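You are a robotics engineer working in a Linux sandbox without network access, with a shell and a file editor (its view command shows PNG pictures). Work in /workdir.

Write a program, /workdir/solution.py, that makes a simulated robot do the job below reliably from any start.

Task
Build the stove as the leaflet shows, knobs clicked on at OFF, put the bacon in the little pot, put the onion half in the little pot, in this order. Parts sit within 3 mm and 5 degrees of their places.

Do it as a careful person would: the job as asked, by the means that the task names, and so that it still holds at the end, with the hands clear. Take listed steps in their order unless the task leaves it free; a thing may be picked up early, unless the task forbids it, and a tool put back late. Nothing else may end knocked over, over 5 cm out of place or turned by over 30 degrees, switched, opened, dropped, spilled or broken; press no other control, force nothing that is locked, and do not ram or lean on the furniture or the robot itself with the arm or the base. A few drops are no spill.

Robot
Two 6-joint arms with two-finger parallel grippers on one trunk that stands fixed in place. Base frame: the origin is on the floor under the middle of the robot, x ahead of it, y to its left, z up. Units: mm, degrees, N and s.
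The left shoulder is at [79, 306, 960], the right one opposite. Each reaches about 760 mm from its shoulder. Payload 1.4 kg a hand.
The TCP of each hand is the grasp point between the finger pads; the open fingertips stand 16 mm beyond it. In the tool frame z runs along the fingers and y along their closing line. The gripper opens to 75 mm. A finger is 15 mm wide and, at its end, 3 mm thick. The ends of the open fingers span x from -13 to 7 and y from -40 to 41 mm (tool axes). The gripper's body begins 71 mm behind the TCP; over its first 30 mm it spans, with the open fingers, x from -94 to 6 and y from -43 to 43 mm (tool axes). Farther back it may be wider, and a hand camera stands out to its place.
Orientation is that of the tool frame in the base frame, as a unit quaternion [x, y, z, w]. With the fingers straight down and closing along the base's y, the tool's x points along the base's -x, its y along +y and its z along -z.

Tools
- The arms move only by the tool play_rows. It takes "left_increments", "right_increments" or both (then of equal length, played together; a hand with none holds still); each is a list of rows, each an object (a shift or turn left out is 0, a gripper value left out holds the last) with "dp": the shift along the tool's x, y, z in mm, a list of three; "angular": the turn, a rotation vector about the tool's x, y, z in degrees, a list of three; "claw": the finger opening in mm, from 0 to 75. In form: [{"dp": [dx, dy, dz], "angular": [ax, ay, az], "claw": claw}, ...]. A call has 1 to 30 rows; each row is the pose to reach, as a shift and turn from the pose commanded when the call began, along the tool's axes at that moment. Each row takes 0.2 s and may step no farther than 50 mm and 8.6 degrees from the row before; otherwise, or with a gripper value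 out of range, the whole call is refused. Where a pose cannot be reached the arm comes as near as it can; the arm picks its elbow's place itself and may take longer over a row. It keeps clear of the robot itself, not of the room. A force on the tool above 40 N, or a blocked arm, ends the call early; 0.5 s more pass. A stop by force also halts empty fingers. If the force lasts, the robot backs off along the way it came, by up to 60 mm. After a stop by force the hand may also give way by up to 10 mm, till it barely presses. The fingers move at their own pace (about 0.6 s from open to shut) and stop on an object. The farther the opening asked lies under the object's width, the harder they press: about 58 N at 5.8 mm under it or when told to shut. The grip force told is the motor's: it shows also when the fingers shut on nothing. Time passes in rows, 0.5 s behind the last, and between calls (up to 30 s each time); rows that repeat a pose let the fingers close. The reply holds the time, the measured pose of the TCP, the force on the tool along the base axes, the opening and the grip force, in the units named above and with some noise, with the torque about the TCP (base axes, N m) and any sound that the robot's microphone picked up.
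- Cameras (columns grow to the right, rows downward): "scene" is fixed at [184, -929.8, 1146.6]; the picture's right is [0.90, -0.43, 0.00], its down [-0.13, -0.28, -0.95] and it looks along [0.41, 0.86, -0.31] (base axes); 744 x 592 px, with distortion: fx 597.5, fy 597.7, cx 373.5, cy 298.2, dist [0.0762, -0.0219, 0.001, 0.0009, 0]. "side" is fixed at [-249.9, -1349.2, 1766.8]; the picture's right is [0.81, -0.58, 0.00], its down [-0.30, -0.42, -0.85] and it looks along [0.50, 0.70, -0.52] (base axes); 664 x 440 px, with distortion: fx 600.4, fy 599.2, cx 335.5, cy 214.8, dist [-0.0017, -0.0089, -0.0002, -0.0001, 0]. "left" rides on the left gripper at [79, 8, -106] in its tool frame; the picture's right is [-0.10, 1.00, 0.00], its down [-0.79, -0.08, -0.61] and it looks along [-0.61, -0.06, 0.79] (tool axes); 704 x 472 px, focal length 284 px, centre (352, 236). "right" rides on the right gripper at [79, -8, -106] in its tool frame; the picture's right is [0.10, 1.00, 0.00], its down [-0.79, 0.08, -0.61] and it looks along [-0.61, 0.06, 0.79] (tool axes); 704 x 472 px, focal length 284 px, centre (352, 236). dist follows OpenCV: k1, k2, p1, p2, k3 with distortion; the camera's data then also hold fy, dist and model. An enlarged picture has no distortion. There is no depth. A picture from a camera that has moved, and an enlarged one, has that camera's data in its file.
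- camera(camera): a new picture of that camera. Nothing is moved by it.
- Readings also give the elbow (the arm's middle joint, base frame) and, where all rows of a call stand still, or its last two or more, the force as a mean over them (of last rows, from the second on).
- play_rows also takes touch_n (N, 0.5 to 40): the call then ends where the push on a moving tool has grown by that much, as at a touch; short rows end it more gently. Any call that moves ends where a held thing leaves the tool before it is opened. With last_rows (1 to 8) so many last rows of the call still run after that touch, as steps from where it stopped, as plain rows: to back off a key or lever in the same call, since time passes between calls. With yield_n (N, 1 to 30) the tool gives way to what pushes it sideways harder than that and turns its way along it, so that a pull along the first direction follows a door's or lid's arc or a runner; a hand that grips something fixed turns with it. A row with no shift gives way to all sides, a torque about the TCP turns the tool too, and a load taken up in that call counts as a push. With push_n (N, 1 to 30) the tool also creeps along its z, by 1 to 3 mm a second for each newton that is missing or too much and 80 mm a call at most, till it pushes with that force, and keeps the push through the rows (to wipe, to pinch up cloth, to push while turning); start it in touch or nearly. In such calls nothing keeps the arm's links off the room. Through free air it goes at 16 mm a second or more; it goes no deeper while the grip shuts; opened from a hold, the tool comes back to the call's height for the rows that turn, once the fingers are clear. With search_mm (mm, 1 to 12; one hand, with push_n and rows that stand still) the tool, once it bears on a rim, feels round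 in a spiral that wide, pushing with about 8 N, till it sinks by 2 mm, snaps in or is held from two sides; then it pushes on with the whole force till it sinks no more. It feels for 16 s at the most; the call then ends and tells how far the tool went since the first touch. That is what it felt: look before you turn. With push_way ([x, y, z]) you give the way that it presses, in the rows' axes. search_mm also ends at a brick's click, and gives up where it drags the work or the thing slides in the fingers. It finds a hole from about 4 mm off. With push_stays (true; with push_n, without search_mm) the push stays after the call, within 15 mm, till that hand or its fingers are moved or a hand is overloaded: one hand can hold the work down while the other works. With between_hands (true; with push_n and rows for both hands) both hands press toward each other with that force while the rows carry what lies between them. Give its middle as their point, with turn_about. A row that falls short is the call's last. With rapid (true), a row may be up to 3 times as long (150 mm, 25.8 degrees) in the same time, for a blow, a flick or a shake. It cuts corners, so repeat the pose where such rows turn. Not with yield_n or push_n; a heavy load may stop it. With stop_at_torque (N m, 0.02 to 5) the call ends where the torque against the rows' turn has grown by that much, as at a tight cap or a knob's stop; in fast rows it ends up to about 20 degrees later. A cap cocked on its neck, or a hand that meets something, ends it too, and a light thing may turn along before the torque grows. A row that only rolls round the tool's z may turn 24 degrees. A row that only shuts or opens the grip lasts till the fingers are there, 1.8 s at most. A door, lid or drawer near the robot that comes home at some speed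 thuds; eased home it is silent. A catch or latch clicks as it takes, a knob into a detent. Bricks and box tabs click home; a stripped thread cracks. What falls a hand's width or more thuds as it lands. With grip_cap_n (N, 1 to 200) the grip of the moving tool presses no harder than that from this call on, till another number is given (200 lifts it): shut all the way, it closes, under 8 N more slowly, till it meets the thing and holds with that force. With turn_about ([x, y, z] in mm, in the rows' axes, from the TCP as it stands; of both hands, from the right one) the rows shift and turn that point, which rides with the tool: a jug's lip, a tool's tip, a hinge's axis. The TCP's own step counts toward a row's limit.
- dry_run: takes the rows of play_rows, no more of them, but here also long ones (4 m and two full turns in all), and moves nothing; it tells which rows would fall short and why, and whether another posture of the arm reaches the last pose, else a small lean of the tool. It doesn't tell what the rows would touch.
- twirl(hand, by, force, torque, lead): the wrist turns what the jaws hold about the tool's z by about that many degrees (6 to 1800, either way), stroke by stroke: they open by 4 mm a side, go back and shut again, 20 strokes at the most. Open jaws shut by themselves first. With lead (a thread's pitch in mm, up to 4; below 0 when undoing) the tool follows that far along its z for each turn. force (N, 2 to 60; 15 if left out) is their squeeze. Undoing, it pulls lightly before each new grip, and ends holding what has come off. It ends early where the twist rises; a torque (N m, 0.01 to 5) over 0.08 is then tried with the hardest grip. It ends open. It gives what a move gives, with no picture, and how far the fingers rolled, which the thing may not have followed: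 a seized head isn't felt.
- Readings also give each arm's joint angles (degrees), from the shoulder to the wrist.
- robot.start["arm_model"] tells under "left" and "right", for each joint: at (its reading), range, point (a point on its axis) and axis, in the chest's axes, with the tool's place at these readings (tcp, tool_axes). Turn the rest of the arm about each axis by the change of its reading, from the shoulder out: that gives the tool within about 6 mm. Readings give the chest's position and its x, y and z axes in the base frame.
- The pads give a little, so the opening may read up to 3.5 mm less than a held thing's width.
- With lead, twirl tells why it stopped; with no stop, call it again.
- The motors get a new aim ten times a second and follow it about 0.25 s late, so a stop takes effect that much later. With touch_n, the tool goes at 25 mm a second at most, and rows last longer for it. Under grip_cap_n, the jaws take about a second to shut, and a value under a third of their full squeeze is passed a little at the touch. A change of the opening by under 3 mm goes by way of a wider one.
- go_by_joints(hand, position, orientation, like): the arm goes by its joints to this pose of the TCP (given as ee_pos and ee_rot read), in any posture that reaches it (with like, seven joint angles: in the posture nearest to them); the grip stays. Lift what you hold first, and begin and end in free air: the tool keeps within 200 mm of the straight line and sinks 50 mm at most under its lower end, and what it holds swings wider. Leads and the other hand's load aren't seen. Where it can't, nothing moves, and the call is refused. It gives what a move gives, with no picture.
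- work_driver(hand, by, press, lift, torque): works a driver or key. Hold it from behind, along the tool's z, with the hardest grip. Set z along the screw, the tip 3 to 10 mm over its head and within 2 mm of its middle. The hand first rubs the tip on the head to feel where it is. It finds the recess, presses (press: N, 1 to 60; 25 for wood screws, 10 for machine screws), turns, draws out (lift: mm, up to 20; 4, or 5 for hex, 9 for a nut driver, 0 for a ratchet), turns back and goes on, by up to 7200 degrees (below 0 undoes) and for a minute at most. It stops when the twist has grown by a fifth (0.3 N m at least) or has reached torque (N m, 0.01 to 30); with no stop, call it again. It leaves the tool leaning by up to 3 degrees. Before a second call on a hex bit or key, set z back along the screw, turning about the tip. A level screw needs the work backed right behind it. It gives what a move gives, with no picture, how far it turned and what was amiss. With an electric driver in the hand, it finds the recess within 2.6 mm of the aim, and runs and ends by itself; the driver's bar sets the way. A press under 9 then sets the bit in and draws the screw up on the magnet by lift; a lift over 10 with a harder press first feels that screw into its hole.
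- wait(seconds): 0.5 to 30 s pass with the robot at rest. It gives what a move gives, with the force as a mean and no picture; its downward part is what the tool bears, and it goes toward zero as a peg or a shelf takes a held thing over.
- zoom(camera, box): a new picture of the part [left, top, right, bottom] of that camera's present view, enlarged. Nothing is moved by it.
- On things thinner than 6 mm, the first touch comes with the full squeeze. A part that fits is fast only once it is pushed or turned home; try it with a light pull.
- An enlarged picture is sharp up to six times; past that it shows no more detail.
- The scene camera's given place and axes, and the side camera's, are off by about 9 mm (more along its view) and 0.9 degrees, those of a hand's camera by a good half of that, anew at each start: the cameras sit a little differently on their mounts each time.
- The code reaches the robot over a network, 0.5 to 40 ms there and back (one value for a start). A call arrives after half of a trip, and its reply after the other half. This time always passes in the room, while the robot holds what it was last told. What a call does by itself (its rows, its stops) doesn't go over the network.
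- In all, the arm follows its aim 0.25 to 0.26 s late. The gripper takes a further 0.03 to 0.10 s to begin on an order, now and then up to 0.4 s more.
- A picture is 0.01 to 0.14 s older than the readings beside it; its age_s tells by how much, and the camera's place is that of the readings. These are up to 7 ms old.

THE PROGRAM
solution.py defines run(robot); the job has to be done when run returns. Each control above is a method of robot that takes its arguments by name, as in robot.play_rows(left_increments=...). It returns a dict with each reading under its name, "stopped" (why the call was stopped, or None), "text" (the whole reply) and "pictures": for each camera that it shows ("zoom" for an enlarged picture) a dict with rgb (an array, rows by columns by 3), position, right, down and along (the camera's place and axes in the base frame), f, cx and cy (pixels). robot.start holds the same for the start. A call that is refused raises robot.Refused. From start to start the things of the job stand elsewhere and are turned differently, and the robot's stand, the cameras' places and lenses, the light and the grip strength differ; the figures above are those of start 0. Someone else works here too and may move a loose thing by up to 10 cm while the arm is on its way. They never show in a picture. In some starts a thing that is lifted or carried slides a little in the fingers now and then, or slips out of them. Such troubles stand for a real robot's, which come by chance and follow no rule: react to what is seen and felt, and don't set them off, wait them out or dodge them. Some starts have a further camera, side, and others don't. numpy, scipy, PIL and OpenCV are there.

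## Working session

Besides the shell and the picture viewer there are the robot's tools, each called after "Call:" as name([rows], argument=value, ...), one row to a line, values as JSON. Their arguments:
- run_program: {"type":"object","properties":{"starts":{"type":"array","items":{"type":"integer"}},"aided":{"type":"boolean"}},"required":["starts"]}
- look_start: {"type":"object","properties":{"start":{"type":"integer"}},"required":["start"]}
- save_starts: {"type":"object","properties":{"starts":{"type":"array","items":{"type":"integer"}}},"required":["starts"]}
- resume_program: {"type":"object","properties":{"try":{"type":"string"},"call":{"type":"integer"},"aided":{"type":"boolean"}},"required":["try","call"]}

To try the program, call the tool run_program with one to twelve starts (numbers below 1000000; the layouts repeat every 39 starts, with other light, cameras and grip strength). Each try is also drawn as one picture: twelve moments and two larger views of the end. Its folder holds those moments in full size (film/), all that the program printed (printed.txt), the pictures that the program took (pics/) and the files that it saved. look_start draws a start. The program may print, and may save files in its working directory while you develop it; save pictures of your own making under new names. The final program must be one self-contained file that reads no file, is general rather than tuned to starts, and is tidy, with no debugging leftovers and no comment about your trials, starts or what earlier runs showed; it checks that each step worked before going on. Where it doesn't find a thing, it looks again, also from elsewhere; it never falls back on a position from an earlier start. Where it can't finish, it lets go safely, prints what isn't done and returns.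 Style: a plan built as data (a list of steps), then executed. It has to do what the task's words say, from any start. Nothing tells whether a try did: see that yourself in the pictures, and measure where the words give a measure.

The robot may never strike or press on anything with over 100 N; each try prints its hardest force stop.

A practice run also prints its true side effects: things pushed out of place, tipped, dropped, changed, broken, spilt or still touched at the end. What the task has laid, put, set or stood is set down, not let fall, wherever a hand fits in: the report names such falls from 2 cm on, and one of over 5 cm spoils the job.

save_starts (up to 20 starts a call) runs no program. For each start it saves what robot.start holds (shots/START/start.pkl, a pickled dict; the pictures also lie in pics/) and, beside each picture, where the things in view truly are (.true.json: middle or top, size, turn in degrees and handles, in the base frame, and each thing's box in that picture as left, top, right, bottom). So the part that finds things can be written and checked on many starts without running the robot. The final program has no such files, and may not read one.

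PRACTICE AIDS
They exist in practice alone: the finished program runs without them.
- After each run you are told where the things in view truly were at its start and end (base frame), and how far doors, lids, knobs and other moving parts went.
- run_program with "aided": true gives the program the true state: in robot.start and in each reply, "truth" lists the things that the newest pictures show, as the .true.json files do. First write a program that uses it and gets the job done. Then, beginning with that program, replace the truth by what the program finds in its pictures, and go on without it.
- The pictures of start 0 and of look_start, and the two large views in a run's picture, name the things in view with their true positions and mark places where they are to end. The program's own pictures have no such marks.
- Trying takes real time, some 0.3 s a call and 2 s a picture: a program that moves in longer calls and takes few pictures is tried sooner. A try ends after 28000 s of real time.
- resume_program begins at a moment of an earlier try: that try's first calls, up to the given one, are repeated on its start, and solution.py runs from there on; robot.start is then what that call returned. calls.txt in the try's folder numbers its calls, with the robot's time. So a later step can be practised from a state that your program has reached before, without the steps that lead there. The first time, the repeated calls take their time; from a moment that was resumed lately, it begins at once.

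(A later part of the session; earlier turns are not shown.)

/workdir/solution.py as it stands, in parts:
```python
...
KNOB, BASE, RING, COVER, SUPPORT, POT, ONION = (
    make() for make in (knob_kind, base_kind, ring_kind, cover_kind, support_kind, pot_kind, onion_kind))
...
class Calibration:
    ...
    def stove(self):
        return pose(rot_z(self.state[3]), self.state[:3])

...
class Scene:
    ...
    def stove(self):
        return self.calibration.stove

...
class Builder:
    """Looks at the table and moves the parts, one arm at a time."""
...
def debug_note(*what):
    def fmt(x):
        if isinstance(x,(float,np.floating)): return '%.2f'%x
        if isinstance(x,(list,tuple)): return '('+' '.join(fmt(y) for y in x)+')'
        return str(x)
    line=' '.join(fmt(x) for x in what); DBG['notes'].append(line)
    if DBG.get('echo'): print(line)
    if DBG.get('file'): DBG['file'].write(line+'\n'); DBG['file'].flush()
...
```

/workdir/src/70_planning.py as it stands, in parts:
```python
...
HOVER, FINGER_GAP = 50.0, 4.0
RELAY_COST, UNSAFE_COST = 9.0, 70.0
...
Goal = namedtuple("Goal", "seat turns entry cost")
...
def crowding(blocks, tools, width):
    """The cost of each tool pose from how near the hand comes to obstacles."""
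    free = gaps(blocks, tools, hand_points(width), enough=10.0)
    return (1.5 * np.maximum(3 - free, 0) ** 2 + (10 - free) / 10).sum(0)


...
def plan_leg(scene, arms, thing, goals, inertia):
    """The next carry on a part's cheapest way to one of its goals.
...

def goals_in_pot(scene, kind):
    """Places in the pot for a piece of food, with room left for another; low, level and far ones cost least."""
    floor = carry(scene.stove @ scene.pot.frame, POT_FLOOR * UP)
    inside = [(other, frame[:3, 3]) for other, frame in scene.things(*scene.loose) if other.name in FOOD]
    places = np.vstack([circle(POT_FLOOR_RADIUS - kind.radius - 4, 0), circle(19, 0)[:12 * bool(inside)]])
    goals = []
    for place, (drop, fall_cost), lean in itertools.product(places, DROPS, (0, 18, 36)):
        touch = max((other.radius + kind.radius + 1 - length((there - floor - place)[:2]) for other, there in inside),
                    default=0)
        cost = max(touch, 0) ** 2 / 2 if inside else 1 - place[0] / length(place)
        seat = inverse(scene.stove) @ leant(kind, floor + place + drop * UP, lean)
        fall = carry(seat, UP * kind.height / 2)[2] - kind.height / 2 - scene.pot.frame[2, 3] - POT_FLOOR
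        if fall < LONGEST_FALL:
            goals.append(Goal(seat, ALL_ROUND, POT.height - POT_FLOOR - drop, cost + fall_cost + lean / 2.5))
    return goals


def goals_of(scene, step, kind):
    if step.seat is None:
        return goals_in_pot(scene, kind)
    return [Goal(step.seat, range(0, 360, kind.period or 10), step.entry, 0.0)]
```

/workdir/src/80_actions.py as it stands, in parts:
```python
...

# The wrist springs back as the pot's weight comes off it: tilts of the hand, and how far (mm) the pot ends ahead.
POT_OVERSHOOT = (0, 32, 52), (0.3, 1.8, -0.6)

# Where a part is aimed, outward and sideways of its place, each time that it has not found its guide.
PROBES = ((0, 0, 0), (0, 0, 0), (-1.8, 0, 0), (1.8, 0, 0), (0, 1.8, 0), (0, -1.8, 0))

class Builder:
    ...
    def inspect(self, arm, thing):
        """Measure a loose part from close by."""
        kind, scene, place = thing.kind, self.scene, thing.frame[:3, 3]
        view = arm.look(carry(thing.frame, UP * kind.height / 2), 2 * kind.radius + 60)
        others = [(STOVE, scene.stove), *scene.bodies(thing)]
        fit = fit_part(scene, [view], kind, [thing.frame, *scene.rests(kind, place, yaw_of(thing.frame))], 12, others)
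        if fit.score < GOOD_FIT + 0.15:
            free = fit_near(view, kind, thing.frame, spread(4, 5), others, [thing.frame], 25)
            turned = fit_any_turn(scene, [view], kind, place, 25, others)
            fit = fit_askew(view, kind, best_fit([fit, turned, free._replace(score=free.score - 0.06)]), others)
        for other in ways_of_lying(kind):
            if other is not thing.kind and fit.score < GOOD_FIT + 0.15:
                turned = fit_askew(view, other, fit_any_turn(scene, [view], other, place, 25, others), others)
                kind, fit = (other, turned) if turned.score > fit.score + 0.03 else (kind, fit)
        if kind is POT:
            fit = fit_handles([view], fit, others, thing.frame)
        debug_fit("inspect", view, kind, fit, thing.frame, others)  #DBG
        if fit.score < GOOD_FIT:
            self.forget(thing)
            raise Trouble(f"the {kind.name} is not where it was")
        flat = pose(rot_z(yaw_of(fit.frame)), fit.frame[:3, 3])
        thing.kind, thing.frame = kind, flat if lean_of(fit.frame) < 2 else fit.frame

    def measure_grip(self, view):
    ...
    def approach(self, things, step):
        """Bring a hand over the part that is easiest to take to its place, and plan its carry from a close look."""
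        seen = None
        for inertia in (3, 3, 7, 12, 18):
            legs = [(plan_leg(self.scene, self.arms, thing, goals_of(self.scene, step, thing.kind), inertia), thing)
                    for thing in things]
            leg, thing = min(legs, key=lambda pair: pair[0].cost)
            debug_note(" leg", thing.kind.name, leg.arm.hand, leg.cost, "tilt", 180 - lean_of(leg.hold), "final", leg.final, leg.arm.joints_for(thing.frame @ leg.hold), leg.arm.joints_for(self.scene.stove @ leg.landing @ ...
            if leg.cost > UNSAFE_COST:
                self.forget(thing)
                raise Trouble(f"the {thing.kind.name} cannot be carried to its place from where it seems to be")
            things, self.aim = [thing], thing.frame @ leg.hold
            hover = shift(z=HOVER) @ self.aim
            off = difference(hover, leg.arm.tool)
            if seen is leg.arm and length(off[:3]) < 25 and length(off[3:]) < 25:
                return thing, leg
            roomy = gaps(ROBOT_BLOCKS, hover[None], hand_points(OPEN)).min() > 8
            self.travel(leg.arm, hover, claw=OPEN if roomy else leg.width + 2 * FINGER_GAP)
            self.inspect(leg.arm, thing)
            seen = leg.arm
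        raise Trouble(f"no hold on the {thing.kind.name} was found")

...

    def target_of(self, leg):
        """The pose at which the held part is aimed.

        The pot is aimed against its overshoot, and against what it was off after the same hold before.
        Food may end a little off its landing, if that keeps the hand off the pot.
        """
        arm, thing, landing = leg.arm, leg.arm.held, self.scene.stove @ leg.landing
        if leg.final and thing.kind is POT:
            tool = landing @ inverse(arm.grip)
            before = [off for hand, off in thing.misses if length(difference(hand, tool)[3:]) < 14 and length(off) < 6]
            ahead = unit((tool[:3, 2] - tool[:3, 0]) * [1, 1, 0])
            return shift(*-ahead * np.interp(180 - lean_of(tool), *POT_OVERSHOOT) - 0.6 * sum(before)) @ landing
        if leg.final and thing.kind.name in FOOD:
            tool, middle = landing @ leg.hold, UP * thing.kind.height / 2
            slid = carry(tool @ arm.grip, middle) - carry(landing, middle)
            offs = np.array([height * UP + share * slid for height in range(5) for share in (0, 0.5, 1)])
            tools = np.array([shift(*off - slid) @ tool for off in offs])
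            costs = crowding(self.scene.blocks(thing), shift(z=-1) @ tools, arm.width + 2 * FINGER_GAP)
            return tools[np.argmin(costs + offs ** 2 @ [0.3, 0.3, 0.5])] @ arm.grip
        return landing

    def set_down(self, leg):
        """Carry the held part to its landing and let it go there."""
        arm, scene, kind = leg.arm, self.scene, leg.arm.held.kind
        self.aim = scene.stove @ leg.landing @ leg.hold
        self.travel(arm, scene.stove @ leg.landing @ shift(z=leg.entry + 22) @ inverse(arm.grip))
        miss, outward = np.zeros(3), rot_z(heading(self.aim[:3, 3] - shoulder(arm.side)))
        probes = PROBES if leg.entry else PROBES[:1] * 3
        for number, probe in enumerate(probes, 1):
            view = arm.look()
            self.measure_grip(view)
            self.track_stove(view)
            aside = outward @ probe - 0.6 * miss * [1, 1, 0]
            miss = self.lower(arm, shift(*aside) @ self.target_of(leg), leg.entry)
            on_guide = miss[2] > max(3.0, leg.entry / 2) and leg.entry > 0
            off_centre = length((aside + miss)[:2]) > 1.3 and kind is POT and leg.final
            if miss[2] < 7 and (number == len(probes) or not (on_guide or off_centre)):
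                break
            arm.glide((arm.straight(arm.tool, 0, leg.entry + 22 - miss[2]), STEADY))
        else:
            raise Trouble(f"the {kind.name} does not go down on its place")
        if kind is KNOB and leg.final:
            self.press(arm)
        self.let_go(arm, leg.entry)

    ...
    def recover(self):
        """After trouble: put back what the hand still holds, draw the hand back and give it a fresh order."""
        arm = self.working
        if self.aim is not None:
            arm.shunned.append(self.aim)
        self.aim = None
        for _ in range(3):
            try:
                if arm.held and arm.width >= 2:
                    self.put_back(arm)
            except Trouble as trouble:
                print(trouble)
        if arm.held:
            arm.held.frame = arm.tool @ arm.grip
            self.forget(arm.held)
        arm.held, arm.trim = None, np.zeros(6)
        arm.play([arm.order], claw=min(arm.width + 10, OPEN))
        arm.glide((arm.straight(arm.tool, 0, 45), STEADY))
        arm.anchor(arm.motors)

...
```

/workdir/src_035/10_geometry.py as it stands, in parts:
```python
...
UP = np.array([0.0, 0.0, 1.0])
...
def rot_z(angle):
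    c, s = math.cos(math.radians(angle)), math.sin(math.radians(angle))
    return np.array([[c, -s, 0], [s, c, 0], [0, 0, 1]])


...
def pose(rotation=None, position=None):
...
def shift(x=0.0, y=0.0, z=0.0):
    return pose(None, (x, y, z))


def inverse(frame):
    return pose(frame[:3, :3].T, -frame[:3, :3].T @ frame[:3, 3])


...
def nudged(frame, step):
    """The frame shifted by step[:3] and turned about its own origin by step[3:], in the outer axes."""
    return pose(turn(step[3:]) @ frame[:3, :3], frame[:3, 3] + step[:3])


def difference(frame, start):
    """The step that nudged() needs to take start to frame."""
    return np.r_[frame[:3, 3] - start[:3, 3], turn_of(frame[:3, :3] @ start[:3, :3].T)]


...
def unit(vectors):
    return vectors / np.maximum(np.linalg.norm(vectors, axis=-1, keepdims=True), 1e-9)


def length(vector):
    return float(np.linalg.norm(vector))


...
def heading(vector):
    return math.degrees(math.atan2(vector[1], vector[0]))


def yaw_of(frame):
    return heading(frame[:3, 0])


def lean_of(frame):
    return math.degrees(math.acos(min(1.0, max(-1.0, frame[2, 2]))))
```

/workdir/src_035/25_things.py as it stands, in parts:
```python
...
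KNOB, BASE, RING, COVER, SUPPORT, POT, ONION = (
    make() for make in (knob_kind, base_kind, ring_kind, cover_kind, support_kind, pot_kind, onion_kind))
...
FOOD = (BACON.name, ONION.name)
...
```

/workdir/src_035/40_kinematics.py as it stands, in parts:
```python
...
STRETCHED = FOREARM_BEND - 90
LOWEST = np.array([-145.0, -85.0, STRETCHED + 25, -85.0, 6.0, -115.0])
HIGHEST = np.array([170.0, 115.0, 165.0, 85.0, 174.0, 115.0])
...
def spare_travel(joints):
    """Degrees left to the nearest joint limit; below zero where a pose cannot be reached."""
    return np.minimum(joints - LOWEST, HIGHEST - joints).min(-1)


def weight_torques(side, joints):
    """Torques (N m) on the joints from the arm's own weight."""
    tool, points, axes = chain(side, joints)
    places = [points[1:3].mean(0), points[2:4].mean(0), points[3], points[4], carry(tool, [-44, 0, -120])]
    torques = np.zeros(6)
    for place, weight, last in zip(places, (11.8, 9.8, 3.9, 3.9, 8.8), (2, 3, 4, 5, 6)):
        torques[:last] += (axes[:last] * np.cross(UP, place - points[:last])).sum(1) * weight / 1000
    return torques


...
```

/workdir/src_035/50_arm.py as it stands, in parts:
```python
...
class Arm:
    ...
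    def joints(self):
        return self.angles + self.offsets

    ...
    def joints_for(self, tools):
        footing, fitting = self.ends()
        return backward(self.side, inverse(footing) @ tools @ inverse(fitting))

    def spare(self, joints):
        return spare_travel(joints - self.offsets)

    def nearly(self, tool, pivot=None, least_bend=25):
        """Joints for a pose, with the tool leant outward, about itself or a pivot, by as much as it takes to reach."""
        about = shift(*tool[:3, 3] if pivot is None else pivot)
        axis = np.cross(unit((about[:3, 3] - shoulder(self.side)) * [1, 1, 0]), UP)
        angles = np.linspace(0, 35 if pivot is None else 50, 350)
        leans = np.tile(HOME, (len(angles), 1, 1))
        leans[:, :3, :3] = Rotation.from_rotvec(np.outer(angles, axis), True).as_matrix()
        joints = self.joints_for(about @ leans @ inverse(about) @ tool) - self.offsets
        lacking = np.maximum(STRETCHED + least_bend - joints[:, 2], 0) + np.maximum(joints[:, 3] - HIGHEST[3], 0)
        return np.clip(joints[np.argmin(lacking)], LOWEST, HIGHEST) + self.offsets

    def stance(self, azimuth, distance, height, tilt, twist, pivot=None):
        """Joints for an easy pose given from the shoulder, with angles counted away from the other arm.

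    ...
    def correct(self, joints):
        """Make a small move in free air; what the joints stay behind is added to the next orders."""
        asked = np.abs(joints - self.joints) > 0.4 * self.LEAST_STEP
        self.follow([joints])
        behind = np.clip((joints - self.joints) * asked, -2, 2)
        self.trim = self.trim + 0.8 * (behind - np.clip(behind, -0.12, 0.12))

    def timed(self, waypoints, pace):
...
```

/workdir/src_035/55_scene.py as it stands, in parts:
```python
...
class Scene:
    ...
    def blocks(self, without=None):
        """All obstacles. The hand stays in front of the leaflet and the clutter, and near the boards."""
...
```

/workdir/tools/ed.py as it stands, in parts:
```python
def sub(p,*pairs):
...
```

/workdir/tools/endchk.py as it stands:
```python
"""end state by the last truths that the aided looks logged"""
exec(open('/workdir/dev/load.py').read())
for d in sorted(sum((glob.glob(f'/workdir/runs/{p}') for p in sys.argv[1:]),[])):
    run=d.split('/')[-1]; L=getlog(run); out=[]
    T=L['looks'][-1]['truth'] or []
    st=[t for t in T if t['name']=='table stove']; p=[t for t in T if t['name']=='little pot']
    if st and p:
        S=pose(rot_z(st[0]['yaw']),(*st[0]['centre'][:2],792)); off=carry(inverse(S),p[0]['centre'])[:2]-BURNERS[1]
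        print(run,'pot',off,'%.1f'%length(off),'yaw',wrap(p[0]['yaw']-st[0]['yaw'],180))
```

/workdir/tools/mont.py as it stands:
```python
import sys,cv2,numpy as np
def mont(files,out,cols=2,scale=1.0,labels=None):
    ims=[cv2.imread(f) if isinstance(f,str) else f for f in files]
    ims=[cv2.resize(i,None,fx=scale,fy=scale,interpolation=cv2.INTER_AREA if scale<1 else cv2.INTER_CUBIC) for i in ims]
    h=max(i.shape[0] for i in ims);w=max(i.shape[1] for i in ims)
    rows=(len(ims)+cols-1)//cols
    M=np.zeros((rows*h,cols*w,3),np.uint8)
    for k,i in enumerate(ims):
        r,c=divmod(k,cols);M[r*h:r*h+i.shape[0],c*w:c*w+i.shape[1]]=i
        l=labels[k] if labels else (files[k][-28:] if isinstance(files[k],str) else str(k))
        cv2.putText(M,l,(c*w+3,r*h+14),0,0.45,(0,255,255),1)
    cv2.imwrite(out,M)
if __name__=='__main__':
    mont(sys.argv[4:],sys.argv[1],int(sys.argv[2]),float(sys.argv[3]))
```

```bash
cd /workdir; cp -r src src_038; cd tools && python - <<'E'
from ed import sub
sub('10_geometry.py',
('''def yaw_of(frame):
    return heading(frame[:3, 0])
''','''def yaw_of(frame):
    return heading(frame[:3, 0])


def levelled(frame):
    return pose(rot_z(yaw_of(frame)), frame[:3, 3])
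'''))
sub('40_kinematics.py',
('''def weight_torques(''','''def wrist_room(joints):
    """Degrees that the wrist can still bend before the hand meets the forearm."""
    return 87.5 - 0.23 * np.maximum(90 - joints[..., 4], 0) - joints[..., 3]


def weight_torques('''))
sub('50_arm.py',
('''        return spare_travel(joints - self.offsets)
''','''        return np.minimum(spare_travel(joints - self.offsets), wrist_room(joints))
'''),
('''        joints = self.joints_for(about @ leans @ inverse(about) @ tool) - self.offsets
        lacking = np.maximum(STRETCHED + least_bend - joints[:, 2], 0) + np.maximum(joints[:, 3] - HIGHEST[3], 0)
        return np.clip(joints[np.argmin(lacking)], LOWEST, HIGHEST) + self.offsets
''','''        joints = self.joints_for(about @ leans @ inverse(about) @ tool)
        motors = joints - self.offsets
        overbent = np.maximum(motors[:, 3] - HIGHEST[3], -wrist_room(joints))
        lacking = np.maximum(STRETCHED + least_bend - motors[:, 2], 0) + np.maximum(overbent, 0)
        return np.clip(motors[np.argmin(lacking)], LOWEST, HIGHEST) + self.offsets
'''),
('''        self.trim = self.trim + 0.8 * (behind - np.clip(behind, -0.12, 0.12))
''','''        self.trim = np.clip(self.trim + 0.8 * (behind - np.clip(behind, -0.12, 0.12)), -4, 4)
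'''))
sub('70_planning.py',
('''def goals_in_pot(''','''def eased_landing(scene, leg):
    """The landing of a part that may have slid or turned in the fingers, put right as far as the hand has room.

    Food keeps its turn and may end a little aside or be let go a little higher. Other parts may only lean.
    """
    arm, kind, landing = leg.arm, leg.arm.held.kind, scene.stove @ leg.landing
    middle = shift(z=kind.height / 2)
    slid, turned = difference(landing @ leg.hold @ arm.grip @ middle, landing @ middle).reshape(2, 3)
    if leg.final and kind.name in FOOD:
        offs = np.array([np.r_[height * UP + share * slid, turned] for height in range(5) for share in (0, 0.5, 1)])
    else:
        rise = kind.radius * math.sin(math.radians(length(turned[:2])))
        offs = np.outer(np.linspace(0, 1, 4), [0, 0, rise, *turned[:2], 0])
    landings = np.array([nudged(landing @ middle, off) @ inverse(middle) for off in offs])
    costs = crowding(scene.blocks(arm.held), shift(z=-1) @ landings @ inverse(arm.grip), arm.width + 2 * FINGER_GAP)
    return landings[np.argmin(costs + offs ** 2 @ [0.3, 0.3, 0.5, 0.15, 0.15, 0])]


def goals_in_pot('''),
('''    return [Goal(step.seat, range(0, 360, kind.period or 10), step.entry, 0.0)]
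''','''    return [Goal(step.seat, range(0, 360, kind.period or 10), step.entry, 0.0)]


def leg_for(scene, arms, thing, step, inertia):
    """The next carry of a part in a step. If it leans so that no hand can take it squarely, it counts as level."""
    leg = plan_leg(scene, arms, thing, goals_of(scene, step, thing.kind), inertia)
    if leg.cost > UNSAFE_COST and 1 < lean_of(thing.frame) < 16:
        thing.frame = levelled(thing.frame)
        return leg_for(scene, arms, thing, step, inertia)
    return leg
'''))
s=open('/workdir/src/80_actions.py').read()
a=s.index('    def target_of('); b=s.index('    def set_down(')
sub('80_actions.py',
(s[a:b],'''    def target_of(self, leg):
        """The pose at which the held part is aimed, against its overshoot.

        The pot is also aimed against what it was off after the same hold before.
        """
        thing, landing = leg.arm.held, eased_landing(self.scene, leg)
        tool = landing @ inverse(leg.arm.grip)
        tilt, ahead = -math.degrees(math.asin(tool[2, 0])), unit((tool[:3, 2] - tool[:3, 0]) * [1, 1, 0])
        if thing.kind is not POT or not leg.final:
            return shift(*-ahead * np.interp(tilt, *OVERSHOOT)) @ landing
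        before = [off for hand, off in thing.misses if length(difference(hand, tool)[3:]) < 14 and length(off) < 6]
        return shift(*-ahead * np.interp(tilt, *POT_OVERSHOOT) - 0.6 * sum(before)) @ landing

'''),
('''# The wrist springs back as the pot's weight comes off it: tilts of the hand, and how far (mm) the pot ends ahead.
POT_OVERSHOOT = (0, 32, 52), (0.3, 1.8, -0.6)
''','''# The wrist gives way as a part touches down: tilts of the hand, and how far (mm) the part ends ahead of its aim.
OVERSHOOT, POT_OVERSHOOT = ((25, 50), (0.0, 1.1)), ((0, 32, 52), (0.3, 1.8, -0.6))
'''),
('''PROBES = ((0, 0, 0), (0, 0, 0), (-1.8, 0, 0), (1.8, 0, 0), (0, 1.8, 0), (0, -1.8, 0))''',
 '''PROBES = ((0, 0, 0), (0, 0, 0), (-1.6, 0, 0), (1.8, 0, 0), (0, 1.8, 0), (0, -1.8, 0), (-3.0, 0, 0))'''),
('''        flat = pose(rot_z(yaw_of(fit.frame)), fit.frame[:3, 3])
        thing.kind, thing.frame = kind, flat if lean_of(fit.frame) < 2 else fit.frame
''','''        thing.kind, thing.frame = kind, levelled(fit.frame) if lean_of(fit.frame) < 2 else fit.frame
'''),
('''            legs = [(plan_leg(self.scene, self.arms, thing, goals_of(self.scene, step, thing.kind), inertia), thing)
                    for thing in things]
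''','''            legs = [(leg_for(self.scene, self.arms, thing, step, inertia), thing) for thing in things]
'''),
('''        """Carry the held part to its landing and let it go there."""''',
 '''        """Carry the held part to its landing and let it go there, at last where it has gone down farthest."""'''),
('''        probes = PROBES if leg.entry else PROBES[:1] * 3
        for number, probe in enumerate(probes, 1):
''','''        tried = []
        for probe in (*PROBES[:None if leg.entry else 2], None):
'''),
('''            aside = outward @ probe - 0.6 * miss * [1, 1, 0]
''','''            aside = outward @ (probe or min(tried)[1]) - 0.6 * miss * [1, 1, 0]
'''),
('''            if miss[2] < 7 and (number == len(probes) or not (on_guide or off_centre)):
                break
''','''            if miss[2] < 7 and not (probe and (on_guide or off_centre)):
                break
            tried.append((miss[2], probe))
'''),
('''        self.aim = None
        for _ in range(3):
''','''        self.aim, arm.trim = None, np.zeros(6)
        for _ in range(3):
'''))
E
cd /workdir; python tools/build.py; cat dev/t_plan.py
```

```text
2254 lines
exec(open('/workdir/dev/load.py').read())
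def truth_scene(s,off=(0,0,0)):
    S=pickle.load(open(f'/workdir/shots/{s}/start.pkl','rb')); cal=Calibration(); arms=[Arm(FakeRobot(S),h,cal) for h in SIDES]
    T=truth(s); st=[t for t in T if t['name']=='table stove'][0]; cal.put_stove(pose(rot_z(st['yaw']),(*st['centre'][:2],792))); scene=Scene(cal)
    B={t['name']:t for t in T if 'board' in t['name']}
    l,r=B.get('stove grate board'),B.get('little pot board')
    c=st['centre']
    lp=l['centre'][:2] if l else ([r['centre'][0],r['centre'][1]+630] if r else [c[0]-35,c[1]+315]); rp=r['centre'][:2] if r else [lp[0],lp[1]-630]
    scene.boards=[shift(*lp,740),shift(*rp,740)]
    for t in T:
        if t['name'] in NAMES:
            k=NAMES[t['name']]
            if t['tilt']==90: k=BACON_ON_SIDE; t=dict(t,tilt=0,centre=t['centre'])
            R=scene.rests(k,np.array(t['centre']),t['yaw']); f=min(R,key=lambda f:abs(lean_of(f)-t['tilt'])+abs(carry(f,[0,0,k.height/2])[2]-t['centre'][2]))
            f[:3,3]+=t['centre']-carry(f,[0,0,k.height/2]); scene.loose.append(Thing(k,shift(*off)@f))
    scene.boards=[shift(*off)@b for b in scene.boards]; cal.state[:3]+=off
    return scene,arms
if __name__=='__main__':
  dx=float(([a[1:] for a in sys.argv[1:] if a[0]=='x']+[0])[0]); lim=float(([a[1:] for a in sys.argv[1:] if a[0]=='c']+[0])[0])
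  for s in [int(a) for a in sys.argv[1:] if a.isdigit()]:
    scene,arms=truth_scene(s,(dx,0,0)); out=[]; t0=time.time()
    for step in PLAN[:-1]:
        cands=[t for t in scene.loose if t.kind.name==step.name]
        txt=''; worst=0
        for n in range(3):
            def goals(k): return goals_of(scene,step,k)
            leg,thing=min(((plan_leg(scene,arms,t,goals(t.kind),3),t) for t in cands),key=lambda p:p[0].cost); cands=[thing]; worst=max(worst,leg.cost)
            bl=scene.blocks(thing); a=thing.frame@leg.hold; b=scene.stove@leg.landing@leg.hold
            g=[gaps(bl,x[None],hand_points(leg.width+8)).min() for x in (a,b)]; q=[leg.arm.joints_for(x) for x in (a,b)]
            tilt=np.degrees(np.arctan2(leg.hold[2,0],-leg.hold[2,2]))
            txt+='%s%.0f t%.0f e%.0f/%.0f g%.0f/%.0f'%(leg.arm.hand[0].upper(),leg.cost,tilt,q[0][2],q[1][2],*g)+(' l%.0f'%lean_of(leg.landing) if lean_of(leg.landing)>1 else '')+('' if leg.final else '>')
            if step.seat is None and leg.final: txt+=' d%.0f'%(leg.landing[2,3]-53.9)+' @%.0f,%.0f'%tuple((scene.stove[:3,:3]@(leg.landing-scene.pot.frame)[:3,3])[:2])
            if leg.final:
                scene.loose.remove(thing); thing.frame=leg.landing; scene.built.append(thing)
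                if step.seat is None: thing.frame=pose(rot_z(yaw_of(leg.landing)),(*carry(leg.landing,UP*14)[:2],53.9))
                break
            f=scene.stove@leg.landing; thing.frame=pose(rot_z(yaw_of(f)),scene.grounded(f[None,:2,3])[0])
        if worst>lim or step.seat is None: out.append(step.name.split()[-1][:3]+':'+txt)
    print(s,'%.0fs'%(time.time()-t0),' | '.join(out),flush=True)
```

```bash
cd /workdir; export OMP_NUM_THREADS=1 OPENBLAS_NUM_THREADS=1; ls shots | tr '\n' ' '; sed 's#/workdir/src/#/workdir/src_038/#' dev/load.py > dev/load_old.py; sed 's#dev/load.py#dev/load_old.py#' dev/t_plan.py > dev/t_plan_old.py; (python dev/t_plan_old.py $(seq 0 19) c0 | sed 's/ [0-9]*s / /' | tr '|' '\n' > view/p_old.txt) & python dev/t_plan.py $(seq 0 19) c0 | sed 's/ [0-9]*s / /' | tr '|' '\n' > view/p_new.txt; wait; wc -l view/p_old.txt; diff view/p_old.txt view/p_new.txt
```

```text
0 1 10 11 12 13 14 15 16 17 18 19 2 3 4 5 6 7 8 9 260 view/p_old.txt
34c34
<  cov:L13 t36 e69/80 g4/7 
---
>  cov:L14 t36 e69/87 g4/7 
```

```bash
cd /workdir; cat tools/build.py; cat > dev/inject.py <<'E'
_set_down=Builder.set_down; _done=set(); _PROBES=PROBES
def set_down(self,leg):
    global PROBES
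    k=leg.arm.held.kind; PROBES=_PROBES
    if leg.final and k.name in (RING.name,COVER.name) and leg.landing[0,3]>0 and k.name not in _done:
        _done.add(k.name); a=math.radians(np.random.default_rng(int(abs(self.scene.stove[0,3])*1000)+len(_done)).uniform(-60,60))
        PROBES=((6*math.cos(a),6*math.sin(a),0),); debug_note('INJECT',k.name,PROBES)
    return _set_down(self,leg)
Builder.set_down=set_down
E
python tools/build.py dev/inject.py; tail -15 solution.py
```

```text
import glob,sys
final='final' in sys.argv
extra=[a for a in sys.argv[1:] if a.endswith('.py')]
text=''.join(open(f).read() for f in sorted(glob.glob('/workdir/src/*.py')))
if final: text=''.join(l for l in text.splitlines(True) if not l.rstrip().endswith('#DBG')).rstrip()+'\n'
else: text+='\n\n'+open('/workdir/dev/debug.py').read()+''.join('\n\n'+open(f).read() for f in extra)
open('/workdir/solution.py','w').write(text); compile(text,'solution.py','exec'); print(len(text.splitlines()),'lines')
2265 lines
_run=run
def run(robot):
    try: _run(robot)
    finally: debug_save(robot)


_set_down=Builder.set_down; _done=set(); _PROBES=PROBES
def set_down(self,leg):
    global PROBES
    k=leg.arm.held.kind; PROBES=_PROBES
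    if leg.final and k.name in (RING.name,COVER.name) and leg.landing[0,3]>0 and k.name not in _done:
        _done.add(k.name); a=math.radians(np.random.default_rng(int(abs(self.scene.stove[0,3])*1000)+len(_done)).uniform(-60,60))
        PROBES=((6*math.cos(a),6*math.sin(a),0),); debug_note('INJECT',k.name,PROBES)
    return _set_down(self,leg)
Builder.set_down=set_down
```

Call:
run_program(starts=[195,197,185,199,162,170,196,158], aided=true)

```text
start 195: the program ran to its end; ended at 895 s after 447 calls; force stops 0; side effects: onion half was let fall 3 cm into its place; picture: runs/039_start195/film.png
truly, at the start (base frame, mm): table stove middle [632.0, 75.0, 775.0], turned -88.0 degrees; alloy ring base middle [485.0, 305.0, 758.0], turned -90.0 degrees; brass flame ring middle [456.0, 82.0, 746.0], turned -32.0 degrees; black flame cover middle [498.0, -145.0, 756.0], turned 89.0 degrees; pan support middle [478.0, 448.0, 774.0], turned -69.0 degrees; alloy ring base middle [466.0, 210.0, 749.0], turned 96.0 degrees; brass flame ring middle [465.0, -63.0, 746.0], turned 143.0 degrees; black flame cover middle [605.0, -153.0, 756.0], turned 65.0 degrees; pan support middle [670.0, 448.0, 774.0], turned -45.0 degrees; little pot middle [693.0, -379.0, 776.0], turned 139.0 degrees; stove knob middle [449.0, -246.0, 762.0], turned 13.0 degrees; stove knob middle [525.0, -262.0, 762.0], turned 9.0 degrees; bacon middle [417.0, -318.0, 758.0], turned 14.0 degrees; little pot top [693.0, -375.0, 752.0], turned -41.0 degrees; onion half middle [541.0, -363.0, 763.0], turned -166.0 degrees; little pot board middle [600.0, -240.0, 759.0], turned -90.0 degrees
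truly, at the end (base frame, mm): table stove middle [632.0, 75.0, 775.0], turned -88.0 degrees; alloy ring base middle [657.0, 158.0, 806.0], turned -98.0 degrees; brass flame ring middle [663.0, -6.0, 815.0], turned -79.0 degrees; black flame cover middle [655.0, 158.0, 823.0], turned 120.0 degrees; pan support middle [663.0, -5.0, 817.0], turned -87.0 degrees; alloy ring base middle [662.0, -6.0, 806.0], turned 58.0 degrees; brass flame ring middle [656.0, 158.0, 815.0], turned 176.0 degrees; black flame cover middle [663.0, -6.0, 823.0], turned 77.0 degrees; pan support middle [656.0, 159.0, 817.0], turned -88.0 degrees; little pot middle [664.0, -6.0, 870.0], turned 92.0 degrees; stove knob middle [554.0, 118.0, 809.0], turned -86.0 degrees; stove knob middle [558.0, 28.0, 809.0], turned -88.0 degrees; bacon middle [690.0, -14.0, 859.0], turned 123.0 degrees; little pot top [664.0, -6.0, 846.0], turned -88.0 degrees; onion half middle [646.0, -12.0, 860.0], turned -145.0 degrees
the brass ring does not sit right
the little pot does not sit right

start 197: the program ran to its end; ended at 935 s after 474 calls; force stops 0; side effects: none; picture: runs/039_start197/film.png
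truly, at the start (base frame, mm): table stove middle [418.0, 173.0, 775.0], turned 93.0 degrees; alloy ring base middle [285.0, 405.0, 758.0], turned -90.0 degrees; brass flame ring middle [513.0, 398.0, 755.0], turned -46.0 degrees; black flame cover middle [235.0, -198.0, 755.0], turned -121.0 degrees; pan support middle [282.0, 549.0, 774.0], turned -175.0 degrees; alloy ring base middle [377.0, 405.0, 758.0], turned -90.0 degrees; brass flame ring middle [237.0, 158.0, 746.0], turned -59.0 degrees; black flame cover middle [462.0, -48.0, 756.0], turned -90.0 degrees; pan support middle [470.0, 548.0, 774.0], turned -45.0 degrees; little pot middle [468.0, -188.0, 777.0], turned -90.0 degrees; stove knob middle [232.0, -117.0, 760.0], turned 58.0 degrees; stove knob middle [343.0, -128.0, 762.0], turned -90.0 degrees; bacon middle [258.0, -317.0, 753.0], turned -105.0 degrees; little pot top [468.0, -188.0, 753.0], turned 90.0 degrees; onion half middle [350.0, -266.0, 763.0], turned -143.0 degrees; little pot board middle [400.0, -140.0, 759.0], turned -90.0 degrees
truly, at the end (base frame, mm): table stove middle [418.0, 173.0, 775.0], turned 93.0 degrees; alloy ring base middle [394.0, 90.0, 806.0], turned -135.0 degrees; brass flame ring middle [395.0, 90.0, 815.0], turned -41.0 degrees; black flame cover middle [386.0, 255.0, 823.0], turned -98.0 degrees; pan support middle [395.0, 91.0, 817.0], turned 93.0 degrees; alloy ring base middle [386.0, 254.0, 806.0], turned -113.0 degrees; brass flame ring middle [386.0, 255.0, 815.0], turned -149.0 degrees; black flame cover middle [394.0, 90.0, 823.0], turned -94.0 degrees; pan support middle [386.0, 253.0, 817.0], turned -87.0 degrees; little pot middle [387.0, 254.0, 870.0], turned -87.0 degrees; stove knob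 middle [491.0, 222.0, 809.0], turned 92.0 degrees; stove knob middle [496.0, 132.0, 809.0], turned 93.0 degrees; bacon middle [414.0, 246.0, 859.0], turned -13.0 degrees; little pot top [387.0, 254.0, 846.0], turned 93.0 degrees; onion half middle [370.0, 260.0, 860.0], turned -93.0 degrees; stove grate board middle [400.0, 490.0, 759.0], turned -90.0 degrees
the left arm did not get there: stopped in row 9 (left hand): the held thing left the tool; the commanded pose is now the measured one
the alloy base is not where it was
the fingers did not close on the brass ring
the brass ring is not where it was
the brass ring does not sit right
the left arm did not get there: stopped in row 10 (left hand): the held thing left the tool; the commanded pose is now the measured one
the little pot is not where it was
the little pot does not sit right
the left arm did not get there: out of reach
the left arm cannot move: it found no way there; nothing moved

start 185: the program ran to its end; ended at 744 s after 387 calls; force stops 0; side effects: onion half was let fall 2 cm into its place; picture: runs/039_start185/film.png
truly, at the start (base frame, mm): table stove middle [635.0, 75.0, 775.0], turned -90.0 degrees; alloy ring base middle [450.0, 326.0, 758.0], turned -7.0 degrees; brass flame ring middle [579.0, 300.0, 755.0], turned 20.0 degrees; black flame cover middle [543.0, -151.0, 756.0], turned 177.0 degrees; pan support middle [494.0, 527.0, 772.0], turned 85.0 degrees; alloy ring base middle [477.0, 226.0, 749.0], turned -2.0 degrees; brass flame ring middle [469.0, 12.0, 746.0], turned 96.0 degrees; black flame cover middle [433.0, -161.0, 753.0], turned -103.0 degrees; pan support middle [670.0, 448.0, 774.0], turned -45.0 degrees; little pot middle [673.0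, -291.0, 777.0], turned -89.0 degrees; stove knob middle [402.0, -262.0, 753.0], turned 65.0 degrees; stove knob middle [531.0, -241.0, 762.0], turned -50.0 degrees; bacon middle [491.0, -392.0, 758.0], turned -13.0 degrees; little pot top [673.0, -291.0, 753.0], turned 91.0 degrees; onion half middle [562.0, -361.0, 763.0], turned -38.0 degrees; stove grate board middle [600.0, 390.0, 759.0], turned -90.0 degrees
truly, at the end (base frame, mm): table stove middle [635.0, 75.0, 775.0], turned -90.0 degrees; alloy ring base middle [663.0, 157.0, 806.0], turned -48.0 degrees; brass flame ring middle [663.0, 157.0, 815.0], turned 20.0 degrees; black flame cover middle [663.0, 157.0, 823.0], turned -173.0 degrees; pan support middle [662.0, 158.0, 817.0], turned 0.0 degrees; alloy ring base middle [664.0, -7.0, 806.0], turned -32.0 degrees; brass flame ring middle [664.0, -6.0, 815.0], turned 74.0 degrees; black flame cover middle [664.0, -6.0, 823.0], turned -75.0 degrees; pan support middle [663.0, -6.0, 817.0], turned -90.0 degrees; little pot middle [664.0, -6.0, 870.0], turned -90.0 degrees; stove knob middle [559.0, 30.0, 809.0], turned -90.0 degrees; stove knob middle [559.0, 120.0, 809.0], turned -90.0 degrees; bacon middle [690.0, -14.0, 859.0], turned 23.0 degrees; little pot top [664.0, -6.0, 846.0], turned 90.0 degrees; onion half middle [643.0, -12.0, 860.0], turned -7.0 degrees; stove grate board middle [600.0, 390.0, 759.0], turned -90.0 degrees
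the brass ring does not sit right

start 199: the program ran to its end; ended at 697 s after 347 calls; force stops 0; side effects: onion half was let fall 2 cm into its place; picture: runs/039_start199/film.png
truly, at the start (base frame, mm): table stove middle [585.0, 225.0, 775.0], turned -90.0 degrees; alloy ring base middle [393.0, 469.0, 758.0], turned -15.0 degrees; brass flame ring middle [422.0, 308.0, 746.0], turned -59.0 degrees; black flame cover middle [388.0, 185.0, 747.0], turned -82.0 degrees; pan support middle [401.0, 626.0, 774.0], turned -135.0 degrees; alloy ring base middle [563.0, 457.0, 758.0], turned 13.0 degrees; brass flame ring middle [404.0, 46.0, 753.0], turned -20.0 degrees; black flame cover middle [480.0, -83.0, 756.0], turned 69.0 degrees; pan support middle [612.0, 620.0, 774.0], turned -45.0 degrees; little pot middle [622.0, -199.0, 777.0], turned 11.0 degrees; stove knob middle [365.0, -28.0, 753.0], turned 102.0 degrees; stove knob middle [545.0, 26.0, 762.0], turned -149.0 degrees; bacon middle [404.0, -131.0, 762.0], turned -46.0 degrees; little pot top [622.0, -199.0, 753.0], turned -169.0 degrees; onion half middle [498.0, -165.0, 763.0], turned -90.0 degrees; little pot board middle [550.0, -90.0, 759.0], turned -90.0 degrees
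truly, at the end (base frame, mm): table stove middle [585.0, 225.0, 775.0], turned -90.0 degrees; alloy ring base middle [613.0, 143.0, 806.0], turned -65.0 degrees; brass flame ring middle [613.0, 143.0, 815.0], turned -98.0 degrees; black flame cover middle [614.0, 306.0, 823.0], turned -72.0 degrees; pan support middle [613.0, 306.0, 817.0], turned -90.0 degrees; alloy ring base middle [614.0, 307.0, 806.0], turned 2.0 degrees; brass flame ring middle [614.0, 306.0, 815.0], turned 27.0 degrees; black flame cover middle [613.0, 143.0, 823.0], turned 89.0 degrees; pan support middle [613.0, 144.0, 817.0], turned -91.0 degrees; little pot middle [613.0, 141.0, 870.0], turned 91.0 degrees; stove knob middle [509.0, 270.0, 809.0], turned -88.0 degrees; stove knob middle [509.0, 180.0, 809.0], turned -89.0 degrees; bacon middle [638.0, 134.0, 859.0], turned -20.0 degrees; little pot top [613.0, 141.0, 846.0], turned -89.0 degrees; onion half middle [602.0, 155.0, 860.0], turned -48.0 degrees; stove grate board middle [543.0, 561.0, 759.0], turned -90.0 degrees
the brass ring does not sit right
the black cover does not sit right

start 162: the program ran to its end; ended at 900 s after 471 calls; force stops 0; side effects: none; picture: runs/039_start162/film.png
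truly, at the start (base frame, mm): table stove middle [585.0, 125.0, 775.0], turned -90.0 degrees; alloy ring base middle [404.0, 451.0, 758.0], turned 175.0 degrees; brass flame ring middle [413.0, 200.0, 746.0], turned -123.0 degrees; black flame cover middle [416.0, -35.0, 749.0], turned -51.0 degrees; pan support middle [418.0, 571.0, 771.0], turned 88.0 degrees; alloy ring base middle [464.0, 363.0, 758.0], turned -62.0 degrees; brass flame ring middle [401.0, 90.0, 746.0], turned -81.0 degrees; black flame cover middle [556.0, -385.0, 747.0], turned 111.0 degrees; pan support middle [612.0, 589.0, 772.0], turned 39.0 degrees; little pot middle [627.0, -240.0, 777.0], turned -109.0 degrees; stove knob middle [365.0, -121.0, 753.0], turned 94.0 degrees; stove knob middle [510.0, -132.0, 762.0], turned -160.0 degrees; bacon middle [375.0, -297.0, 759.0], turned 34.0 degrees; little pot top [627.0, -240.0, 753.0], turned 71.0 degrees; onion half middle [408.0, -204.0, 763.0], turned -107.0 degrees; little pot board middle [550.0, -190.0, 759.0], turned -90.0 degrees
truly, at the end (base frame, mm): table stove middle [585.0, 125.0, 775.0], turned -90.0 degrees; alloy ring base middle [613.0, 207.0, 806.0], turned 135.0 degrees; brass flame ring middle [613.0, 44.0, 815.0], turned -133.0 degrees; black flame cover middle [612.0, 206.0, 823.0], turned 19.0 degrees; pan support middle [612.0, 207.0, 817.0], turned 0.0 degrees; alloy ring base middle [614.0, 43.0, 806.0], turned -93.0 degrees; brass flame ring middle [612.0, 206.0, 815.0], turned -62.0 degrees; black flame cover middle [613.0, 44.0, 823.0], turned -174.0 degrees; pan support middle [613.0, 44.0, 817.0], turned 0.0 degrees; little pot middle [613.0, 42.0, 870.0], turned -90.0 degrees; stove knob middle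 [509.0, 80.0, 809.0], turned -91.0 degrees; stove knob middle [509.0, 170.0, 809.0], turned -90.0 degrees; bacon middle [643.0, 33.0, 859.0], turned 72.0 degrees; little pot top [613.0, 42.0, 846.0], turned 90.0 degrees; onion half middle [610.0, 63.0, 860.0], turned -95.0 degrees; stove grate board middle [550.0, 440.0, 759.0], turned -90.0 degrees
the brass ring does not sit right
the right arm did not get there: stopped in row 12 (right hand): the held thing left the tool; the commanded pose is now the measured one
the pan support does not sit right
the little pot does not sit right
the little pot does not sit right

start 170: the program ran to its end; ended at 631 s after 317 calls; force stops 0; side effects: onion half was let fall 2 cm into its place; picture: runs/039_start170/film.png
truly, at the start (base frame, mm): table stove middle [535.0, 125.0, 775.0], turned -90.0 degrees; alloy ring base middle [366.0, 279.0, 749.0], turned -99.0 degrees; brass flame ring middle [589.0, 332.0, 755.0], turned -6.0 degrees; black flame cover middle [470.0, -98.0, 756.0], turned -90.0 degrees; pan support middle [412.0, 498.0, 774.0], turned -45.0 degrees; alloy ring base middle [360.0, 186.0, 749.0], turned 157.0 degrees; brass flame ring middle [377.0, -161.0, 755.0], turned -4.0 degrees; black flame cover middle [362.0, 53.0, 747.0], turned -12.0 degrees; pan support middle [583.0, 543.0, 774.0], turned 85.0 degrees; little pot middle [568.0, -238.0, 777.0], turned -90.0 degrees; stove knob middle [295.0, -82.0, 753.0], turned -161.0 degrees; stove knob middle [443.0, -178.0, 762.0], turned -90.0 degrees; bacon middle [377.0, -225.0, 762.0], turned -161.0 degrees; little pot top [568.0, -238.0, 753.0], turned 90.0 degrees; onion half middle [448.0, -265.0, 763.0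], turned -90.0 degrees; little pot board middle [500.0, -190.0, 759.0], turned -90.0 degrees
truly, at the end (base frame, mm): table stove middle [535.0, 125.0, 775.0], turned -90.0 degrees; alloy ring base middle [563.0, 43.0, 806.0], turned -60.0 degrees; brass flame ring middle [564.0, 42.0, 815.0], turned -36.0 degrees; black flame cover middle [564.0, 42.0, 823.0], turned -60.0 degrees; pan support middle [563.0, 208.0, 817.0], turned -90.0 degrees; alloy ring base middle [563.0, 207.0, 806.0], turned 157.0 degrees; brass flame ring middle [563.0, 206.0, 815.0], turned 35.0 degrees; black flame cover middle [563.0, 206.0, 823.0], turned 17.0 degrees; pan support middle [563.0, 44.0, 817.0], turned 0.0 degrees; little pot middle [564.0, 44.0, 870.0], turned -89.0 degrees; stove knob middle [459.0, 170.0, 809.0], turned -91.0 degrees; stove knob middle [459.0, 80.0, 809.0], turned -91.0 degrees; bacon middle [589.0, 37.0, 859.0], turned -108.0 degrees; little pot top [564.0, 44.0, 846.0], turned 91.0 degrees; onion half middle [554.0, 56.0, 860.0], turned -9.0 degrees; stove grate board middle [500.0, 440.0, 759.0], turned -90.0 degrees
the brass ring does not sit right
the black cover does not sit right

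start 196: the program ran to its end; ended at 785 s after 401 calls; force stops 0; side effects: none; picture: runs/039_start196/film.png
truly, at the start (base frame, mm): table stove middle [535.0, 125.0, 775.0], turned -90.0 degrees; alloy ring base middle [326.0, 353.0, 755.0], turned -108.0 degrees; brass flame ring middle [580.0, 355.0, 755.0], turned -90.0 degrees; black flame cover middle [616.0, -178.0, 756.0], turned 180.0 degrees; pan support middle [364.0, 513.0, 774.0], turned 49.0 degrees; alloy ring base middle [373.0, 138.0, 749.0], turned -172.0 degrees; brass flame ring middle [360.0, 16.0, 746.0], turned 4.0 degrees; black flame cover middle [562.0, -98.0, 756.0], turned -90.0 degrees; pan support middle [552.0, 474.0, 774.0], turned 176.0 degrees; little pot middle [573.0, -289.0, 777.0], turned -2.0 degrees; stove knob middle [318.0, -197.0, 753.0], turned -144.0 degrees; stove knob middle [482.0, -164.0, 762.0], turned -78.0 degrees; bacon middle [351.0, -269.0, 762.0], turned 69.0 degrees; little pot top [573.0, -289.0, 753.0], turned 178.0 degrees; onion half middle [441.0, -330.0, 760.0], turned 92.0 degrees; little pot board middle [500.0, -190.0, 759.0], turned -90.0 degrees
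truly, at the end (base frame, mm): table stove middle [535.0, 125.0, 775.0], turned -90.0 degrees; alloy ring base middle [563.0, 42.0, 806.0], turned 113.0 degrees; brass flame ring middle [562.0, 207.0, 815.0], turned -149.0 degrees; black flame cover middle [565.0, 42.0, 823.0], turned -128.0 degrees; pan support middle [562.0, 44.0, 817.0], turned 0.0 degrees; alloy ring base middle [562.0, 207.0, 806.0], turned -131.0 degrees; brass flame ring middle [564.0, 42.0, 815.0], turned 16.0 degrees; black flame cover middle [561.0, 207.0, 823.0], turned -120.0 degrees; pan support middle [562.0, 207.0, 817.0], turned 90.0 degrees; little pot middle [563.0, 42.0, 870.0], turned 91.0 degrees; stove knob middle [459.0, 170.0, 809.0], turned -90.0 degrees; stove knob middle [459.0, 80.0, 809.0], turned -92.0 degrees; bacon middle [584.0, 45.0, 859.0], turned 30.0 degrees; little pot top [563.0, 42.0, 846.0], turned -89.0 degrees; onion half middle [551.0, 21.0, 860.0], turned -69.0 degrees; stove grate board middle [500.0, 440.0, 759.0], turned -90.0 degrees
the left arm did not get there: stopped in row 9 (left hand): the held thing left the tool; the commanded pose is now the measured one
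the left arm did not get there: stopped in row 9 (left hand): the held thing left the tool; the commanded pose is now the measured one
the brass ring does not sit right
the left arm did not get there: stopped in row 9 (left hand): the held thing left the tool; the commanded pose is now the measured one
the left arm did not get there: stopped in row 13 (left hand): the held thing left the tool; the commanded pose is now the measured one
the fingers did not get round the little pot

start 158: the program ran to its end; ended at 723 s after 374 calls; force stops 0; side effects: none; picture: runs/039_start158/film.png
truly, at the start (base frame, mm): table stove middle [418.0, 173.0, 775.0], turned 93.0 degrees; alloy ring base middle [285.0, 405.0, 758.0], turned -90.0 degrees; brass flame ring middle [513.0, 398.0, 755.0], turned -46.0 degrees; black flame cover middle [235.0, -198.0, 755.0], turned -121.0 degrees; pan support middle [282.0, 549.0, 774.0], turned -175.0 degrees; alloy ring base middle [377.0, 405.0, 758.0], turned -90.0 degrees; brass flame ring middle [237.0, 158.0, 746.0], turned -59.0 degrees; black flame cover middle [462.0, -48.0, 756.0], turned -90.0 degrees; pan support middle [470.0, 548.0, 774.0], turned -45.0 degrees; little pot middle [468.0, -188.0, 777.0], turned -90.0 degrees; stove knob middle [232.0, -117.0, 760.0], turned 58.0 degrees; stove knob middle [343.0, -128.0, 762.0], turned -90.0 degrees; bacon middle [258.0, -317.0, 753.0], turned -105.0 degrees; little pot top [468.0, -188.0, 753.0], turned 90.0 degrees; onion half middle [350.0, -266.0, 763.0], turned -143.0 degrees; stove grate board middle [400.0, 490.0, 759.0], turned -90.0 degrees
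truly, at the end (base frame, mm): table stove middle [418.0, 173.0, 775.0], turned 93.0 degrees; alloy ring base middle [386.0, 253.0, 806.0], turned -155.0 degrees; brass flame ring middle [394.0, 91.0, 815.0], turned -81.0 degrees; black flame cover middle [386.0, 254.0, 823.0], turned -68.0 degrees; pan support middle [395.0, 91.0, 817.0], turned 93.0 degrees; alloy ring base middle [394.0, 90.0, 806.0], turned -145.0 degrees; brass flame ring middle [386.0, 254.0, 815.0], turned -85.0 degrees; black flame cover middle [394.0, 91.0, 823.0], turned -75.0 degrees; pan support middle [386.0, 254.0, 817.0], turned -87.0 degrees; little pot middle [387.0, 254.0, 870.0], turned -87.0 degrees; stove knob middle [491.0, 222.0, 809.0], turned 93.0 degrees; stove knob middle [496.0, 132.0, 809.0], turned 92.0 degrees; bacon middle [415.0, 247.0, 859.0], turned -22.0 degrees; little pot top [387.0, 254.0, 846.0], turned 93.0 degrees; onion half middle [370.0, 259.0, 860.0], turned -81.0 degrees; stove grate board middle [400.0, 490.0, 759.0], turned -90.0 degrees
the knob is not where it was
the left arm did not get there: out of reach
the brass ring does not sit right
the black cover does not sit right
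the little pot does not sit right
```

```bash
cd /workdir; for s in 197 158; do echo == $s; grep -n -B7 -A4 "TROUBLE.*\(out of reach\|no way\)" runs/039_start$s/dbg.txt | cut -c1-250; done; python tools/endchk.py '039_*' 2>&1 | tail -12
```

```text
== 197
369-      TRUE little pot [ 0.51 -1.28] z 870.00 yaw 0.00 tilt 0
370-   stove 0.56 1235.83 [-0.05 -0.3   0.16  0.02  0.17 -0.07]
371-   check #82 little pot 0.67 286 [ 0.57 -0.93  0.51 -0.96 -0.58  0.62] lean 1.13 z 846.33
372-      TRUE little pot [ 0.51 -1.28] z 870.00 yaw 0.00 tilt 0
373-STEP put the bacon in the little pot 876.30
374- leg bacon left 10.32 tilt 44.00 final True [ 69.87  70.35  46.39  24.8   70.43 -23.77] [  5.7  -10.55 147.11   0.13  86.54  -3.04]
375-   REPLY None (left hand out of reach, approached as far as the arm can: row 10 (row 10: the arm would meet the robot's body; short by 4.0 mm and 0.0 degrees)) ()
376:TROUBLE the left arm did not get there: out of reach
377-STEP put the bacon in the little pot 891.88
378- leg bacon left 16.21 tilt 44.00 final True [ 69.87  70.35  46.39  24.8   70.43 -23.77] [  5.7  -10.55 147.11   0.13  86.54  -3.04]
379-   REPLY None (left hand out of reach, approached as far as the arm can: row 11 (row 11: the arm would meet the robot's body; short by 6.0 mm and 0.0 degrees)) ()
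380:TROUBLE the left arm cannot move: it found no way there; nothing moved
381-   REPLY stopped in row 10 (left hand): the arm was blocked; the commanded pose is now the measured one (stopped in row 10 (left hand): the arm was blocked; the commanded pose is now the measured one) (stops so far)
382-STEP put the bacon in the little pot 907.94
383- leg bacon right 15.68 tilt 10.00 final False [ -5.41  22.67 134.68  32.49  87.46   4.46] [ 20.59  27.32 125.72  37.71  87.74  10.58]
384-   inspect #83 bacon 0.74 201 [ 10.28   1.66 -10.68  -1.36   1.07  -1.45] lean 0.37 z 741.90
== 158
86-   line up [0.   2.98 0.   0.03 0.03 0.  ]
87-   lowered [-0.92 -0.47 -1.14 -0.08  0.61  0.03] (-2.10 -1.30 0.90)
88-STEP click the right knob on at OFF 227.48
89- leg knob left 4.48 tilt 8.00 final True [67.73 55.51 68.39 47.72 89.32 -2.38] [ 10.57  38.27  90.26  44.29  86.19 -24.49]
90-   inspect #25 knob 0.80 211 [-0.26 -1.84 -2.2   0.19  0.15  3.05] lean 0.24 z 753.43
91- leg knob left 3.87 tilt 8.00 final True [68.1  55.8  67.63 48.28 88.41 -8.89] [ 10.94  37.82  90.24  45.4   85.01 -34.07]
92-   REPLY None (left hand out of reach, approached as far as the arm can: row 2 (row 2: the arm would meet the robot's body; short by 4.0 mm and 1.0 degrees)) ()
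93:TROUBLE the left arm did not get there: out of reach
94-STEP click the right knob on at OFF 246.33
95- leg knob left 8.46 tilt 10.00 final True [59.16 60.76 61.43 60.67 80.09 71.73] [ 1.91 50.   72.28 64.86 82.32 46.07]
96-   inspect #26 knob 0.85 213 [-1.12 -2.26 -0.35 -0.22  0.36 -0.09] lean 0.42 z 753.07
97- leg knob left 6.04 tilt 10.00 final True [59.41 61.19 60.66 60.98 80.09 71.9 ] [ 1.91 50.   72.28 64.86 82.32 46.07]
039_start158 pot [ 0.51 -1.28] 1.4 yaw 0.0
039_start162 pot [1. 0.] 1.0 yaw 0.0
039_start170 pot [-1.  1.] 1.4 yaw 1.0
039_start185 pot [-1.  1.] 1.4 yaw 0.0
039_start195 pot [0.07 1.15] 1.2 yaw 0.0
039_start196 pot [1. 0.] 1.0 yaw 1.0
039_start197 pot [ 0.51 -1.28] 1.4 yaw 0.0
039_start199 pot [2. 0.] 2.0 yaw 1.0
```

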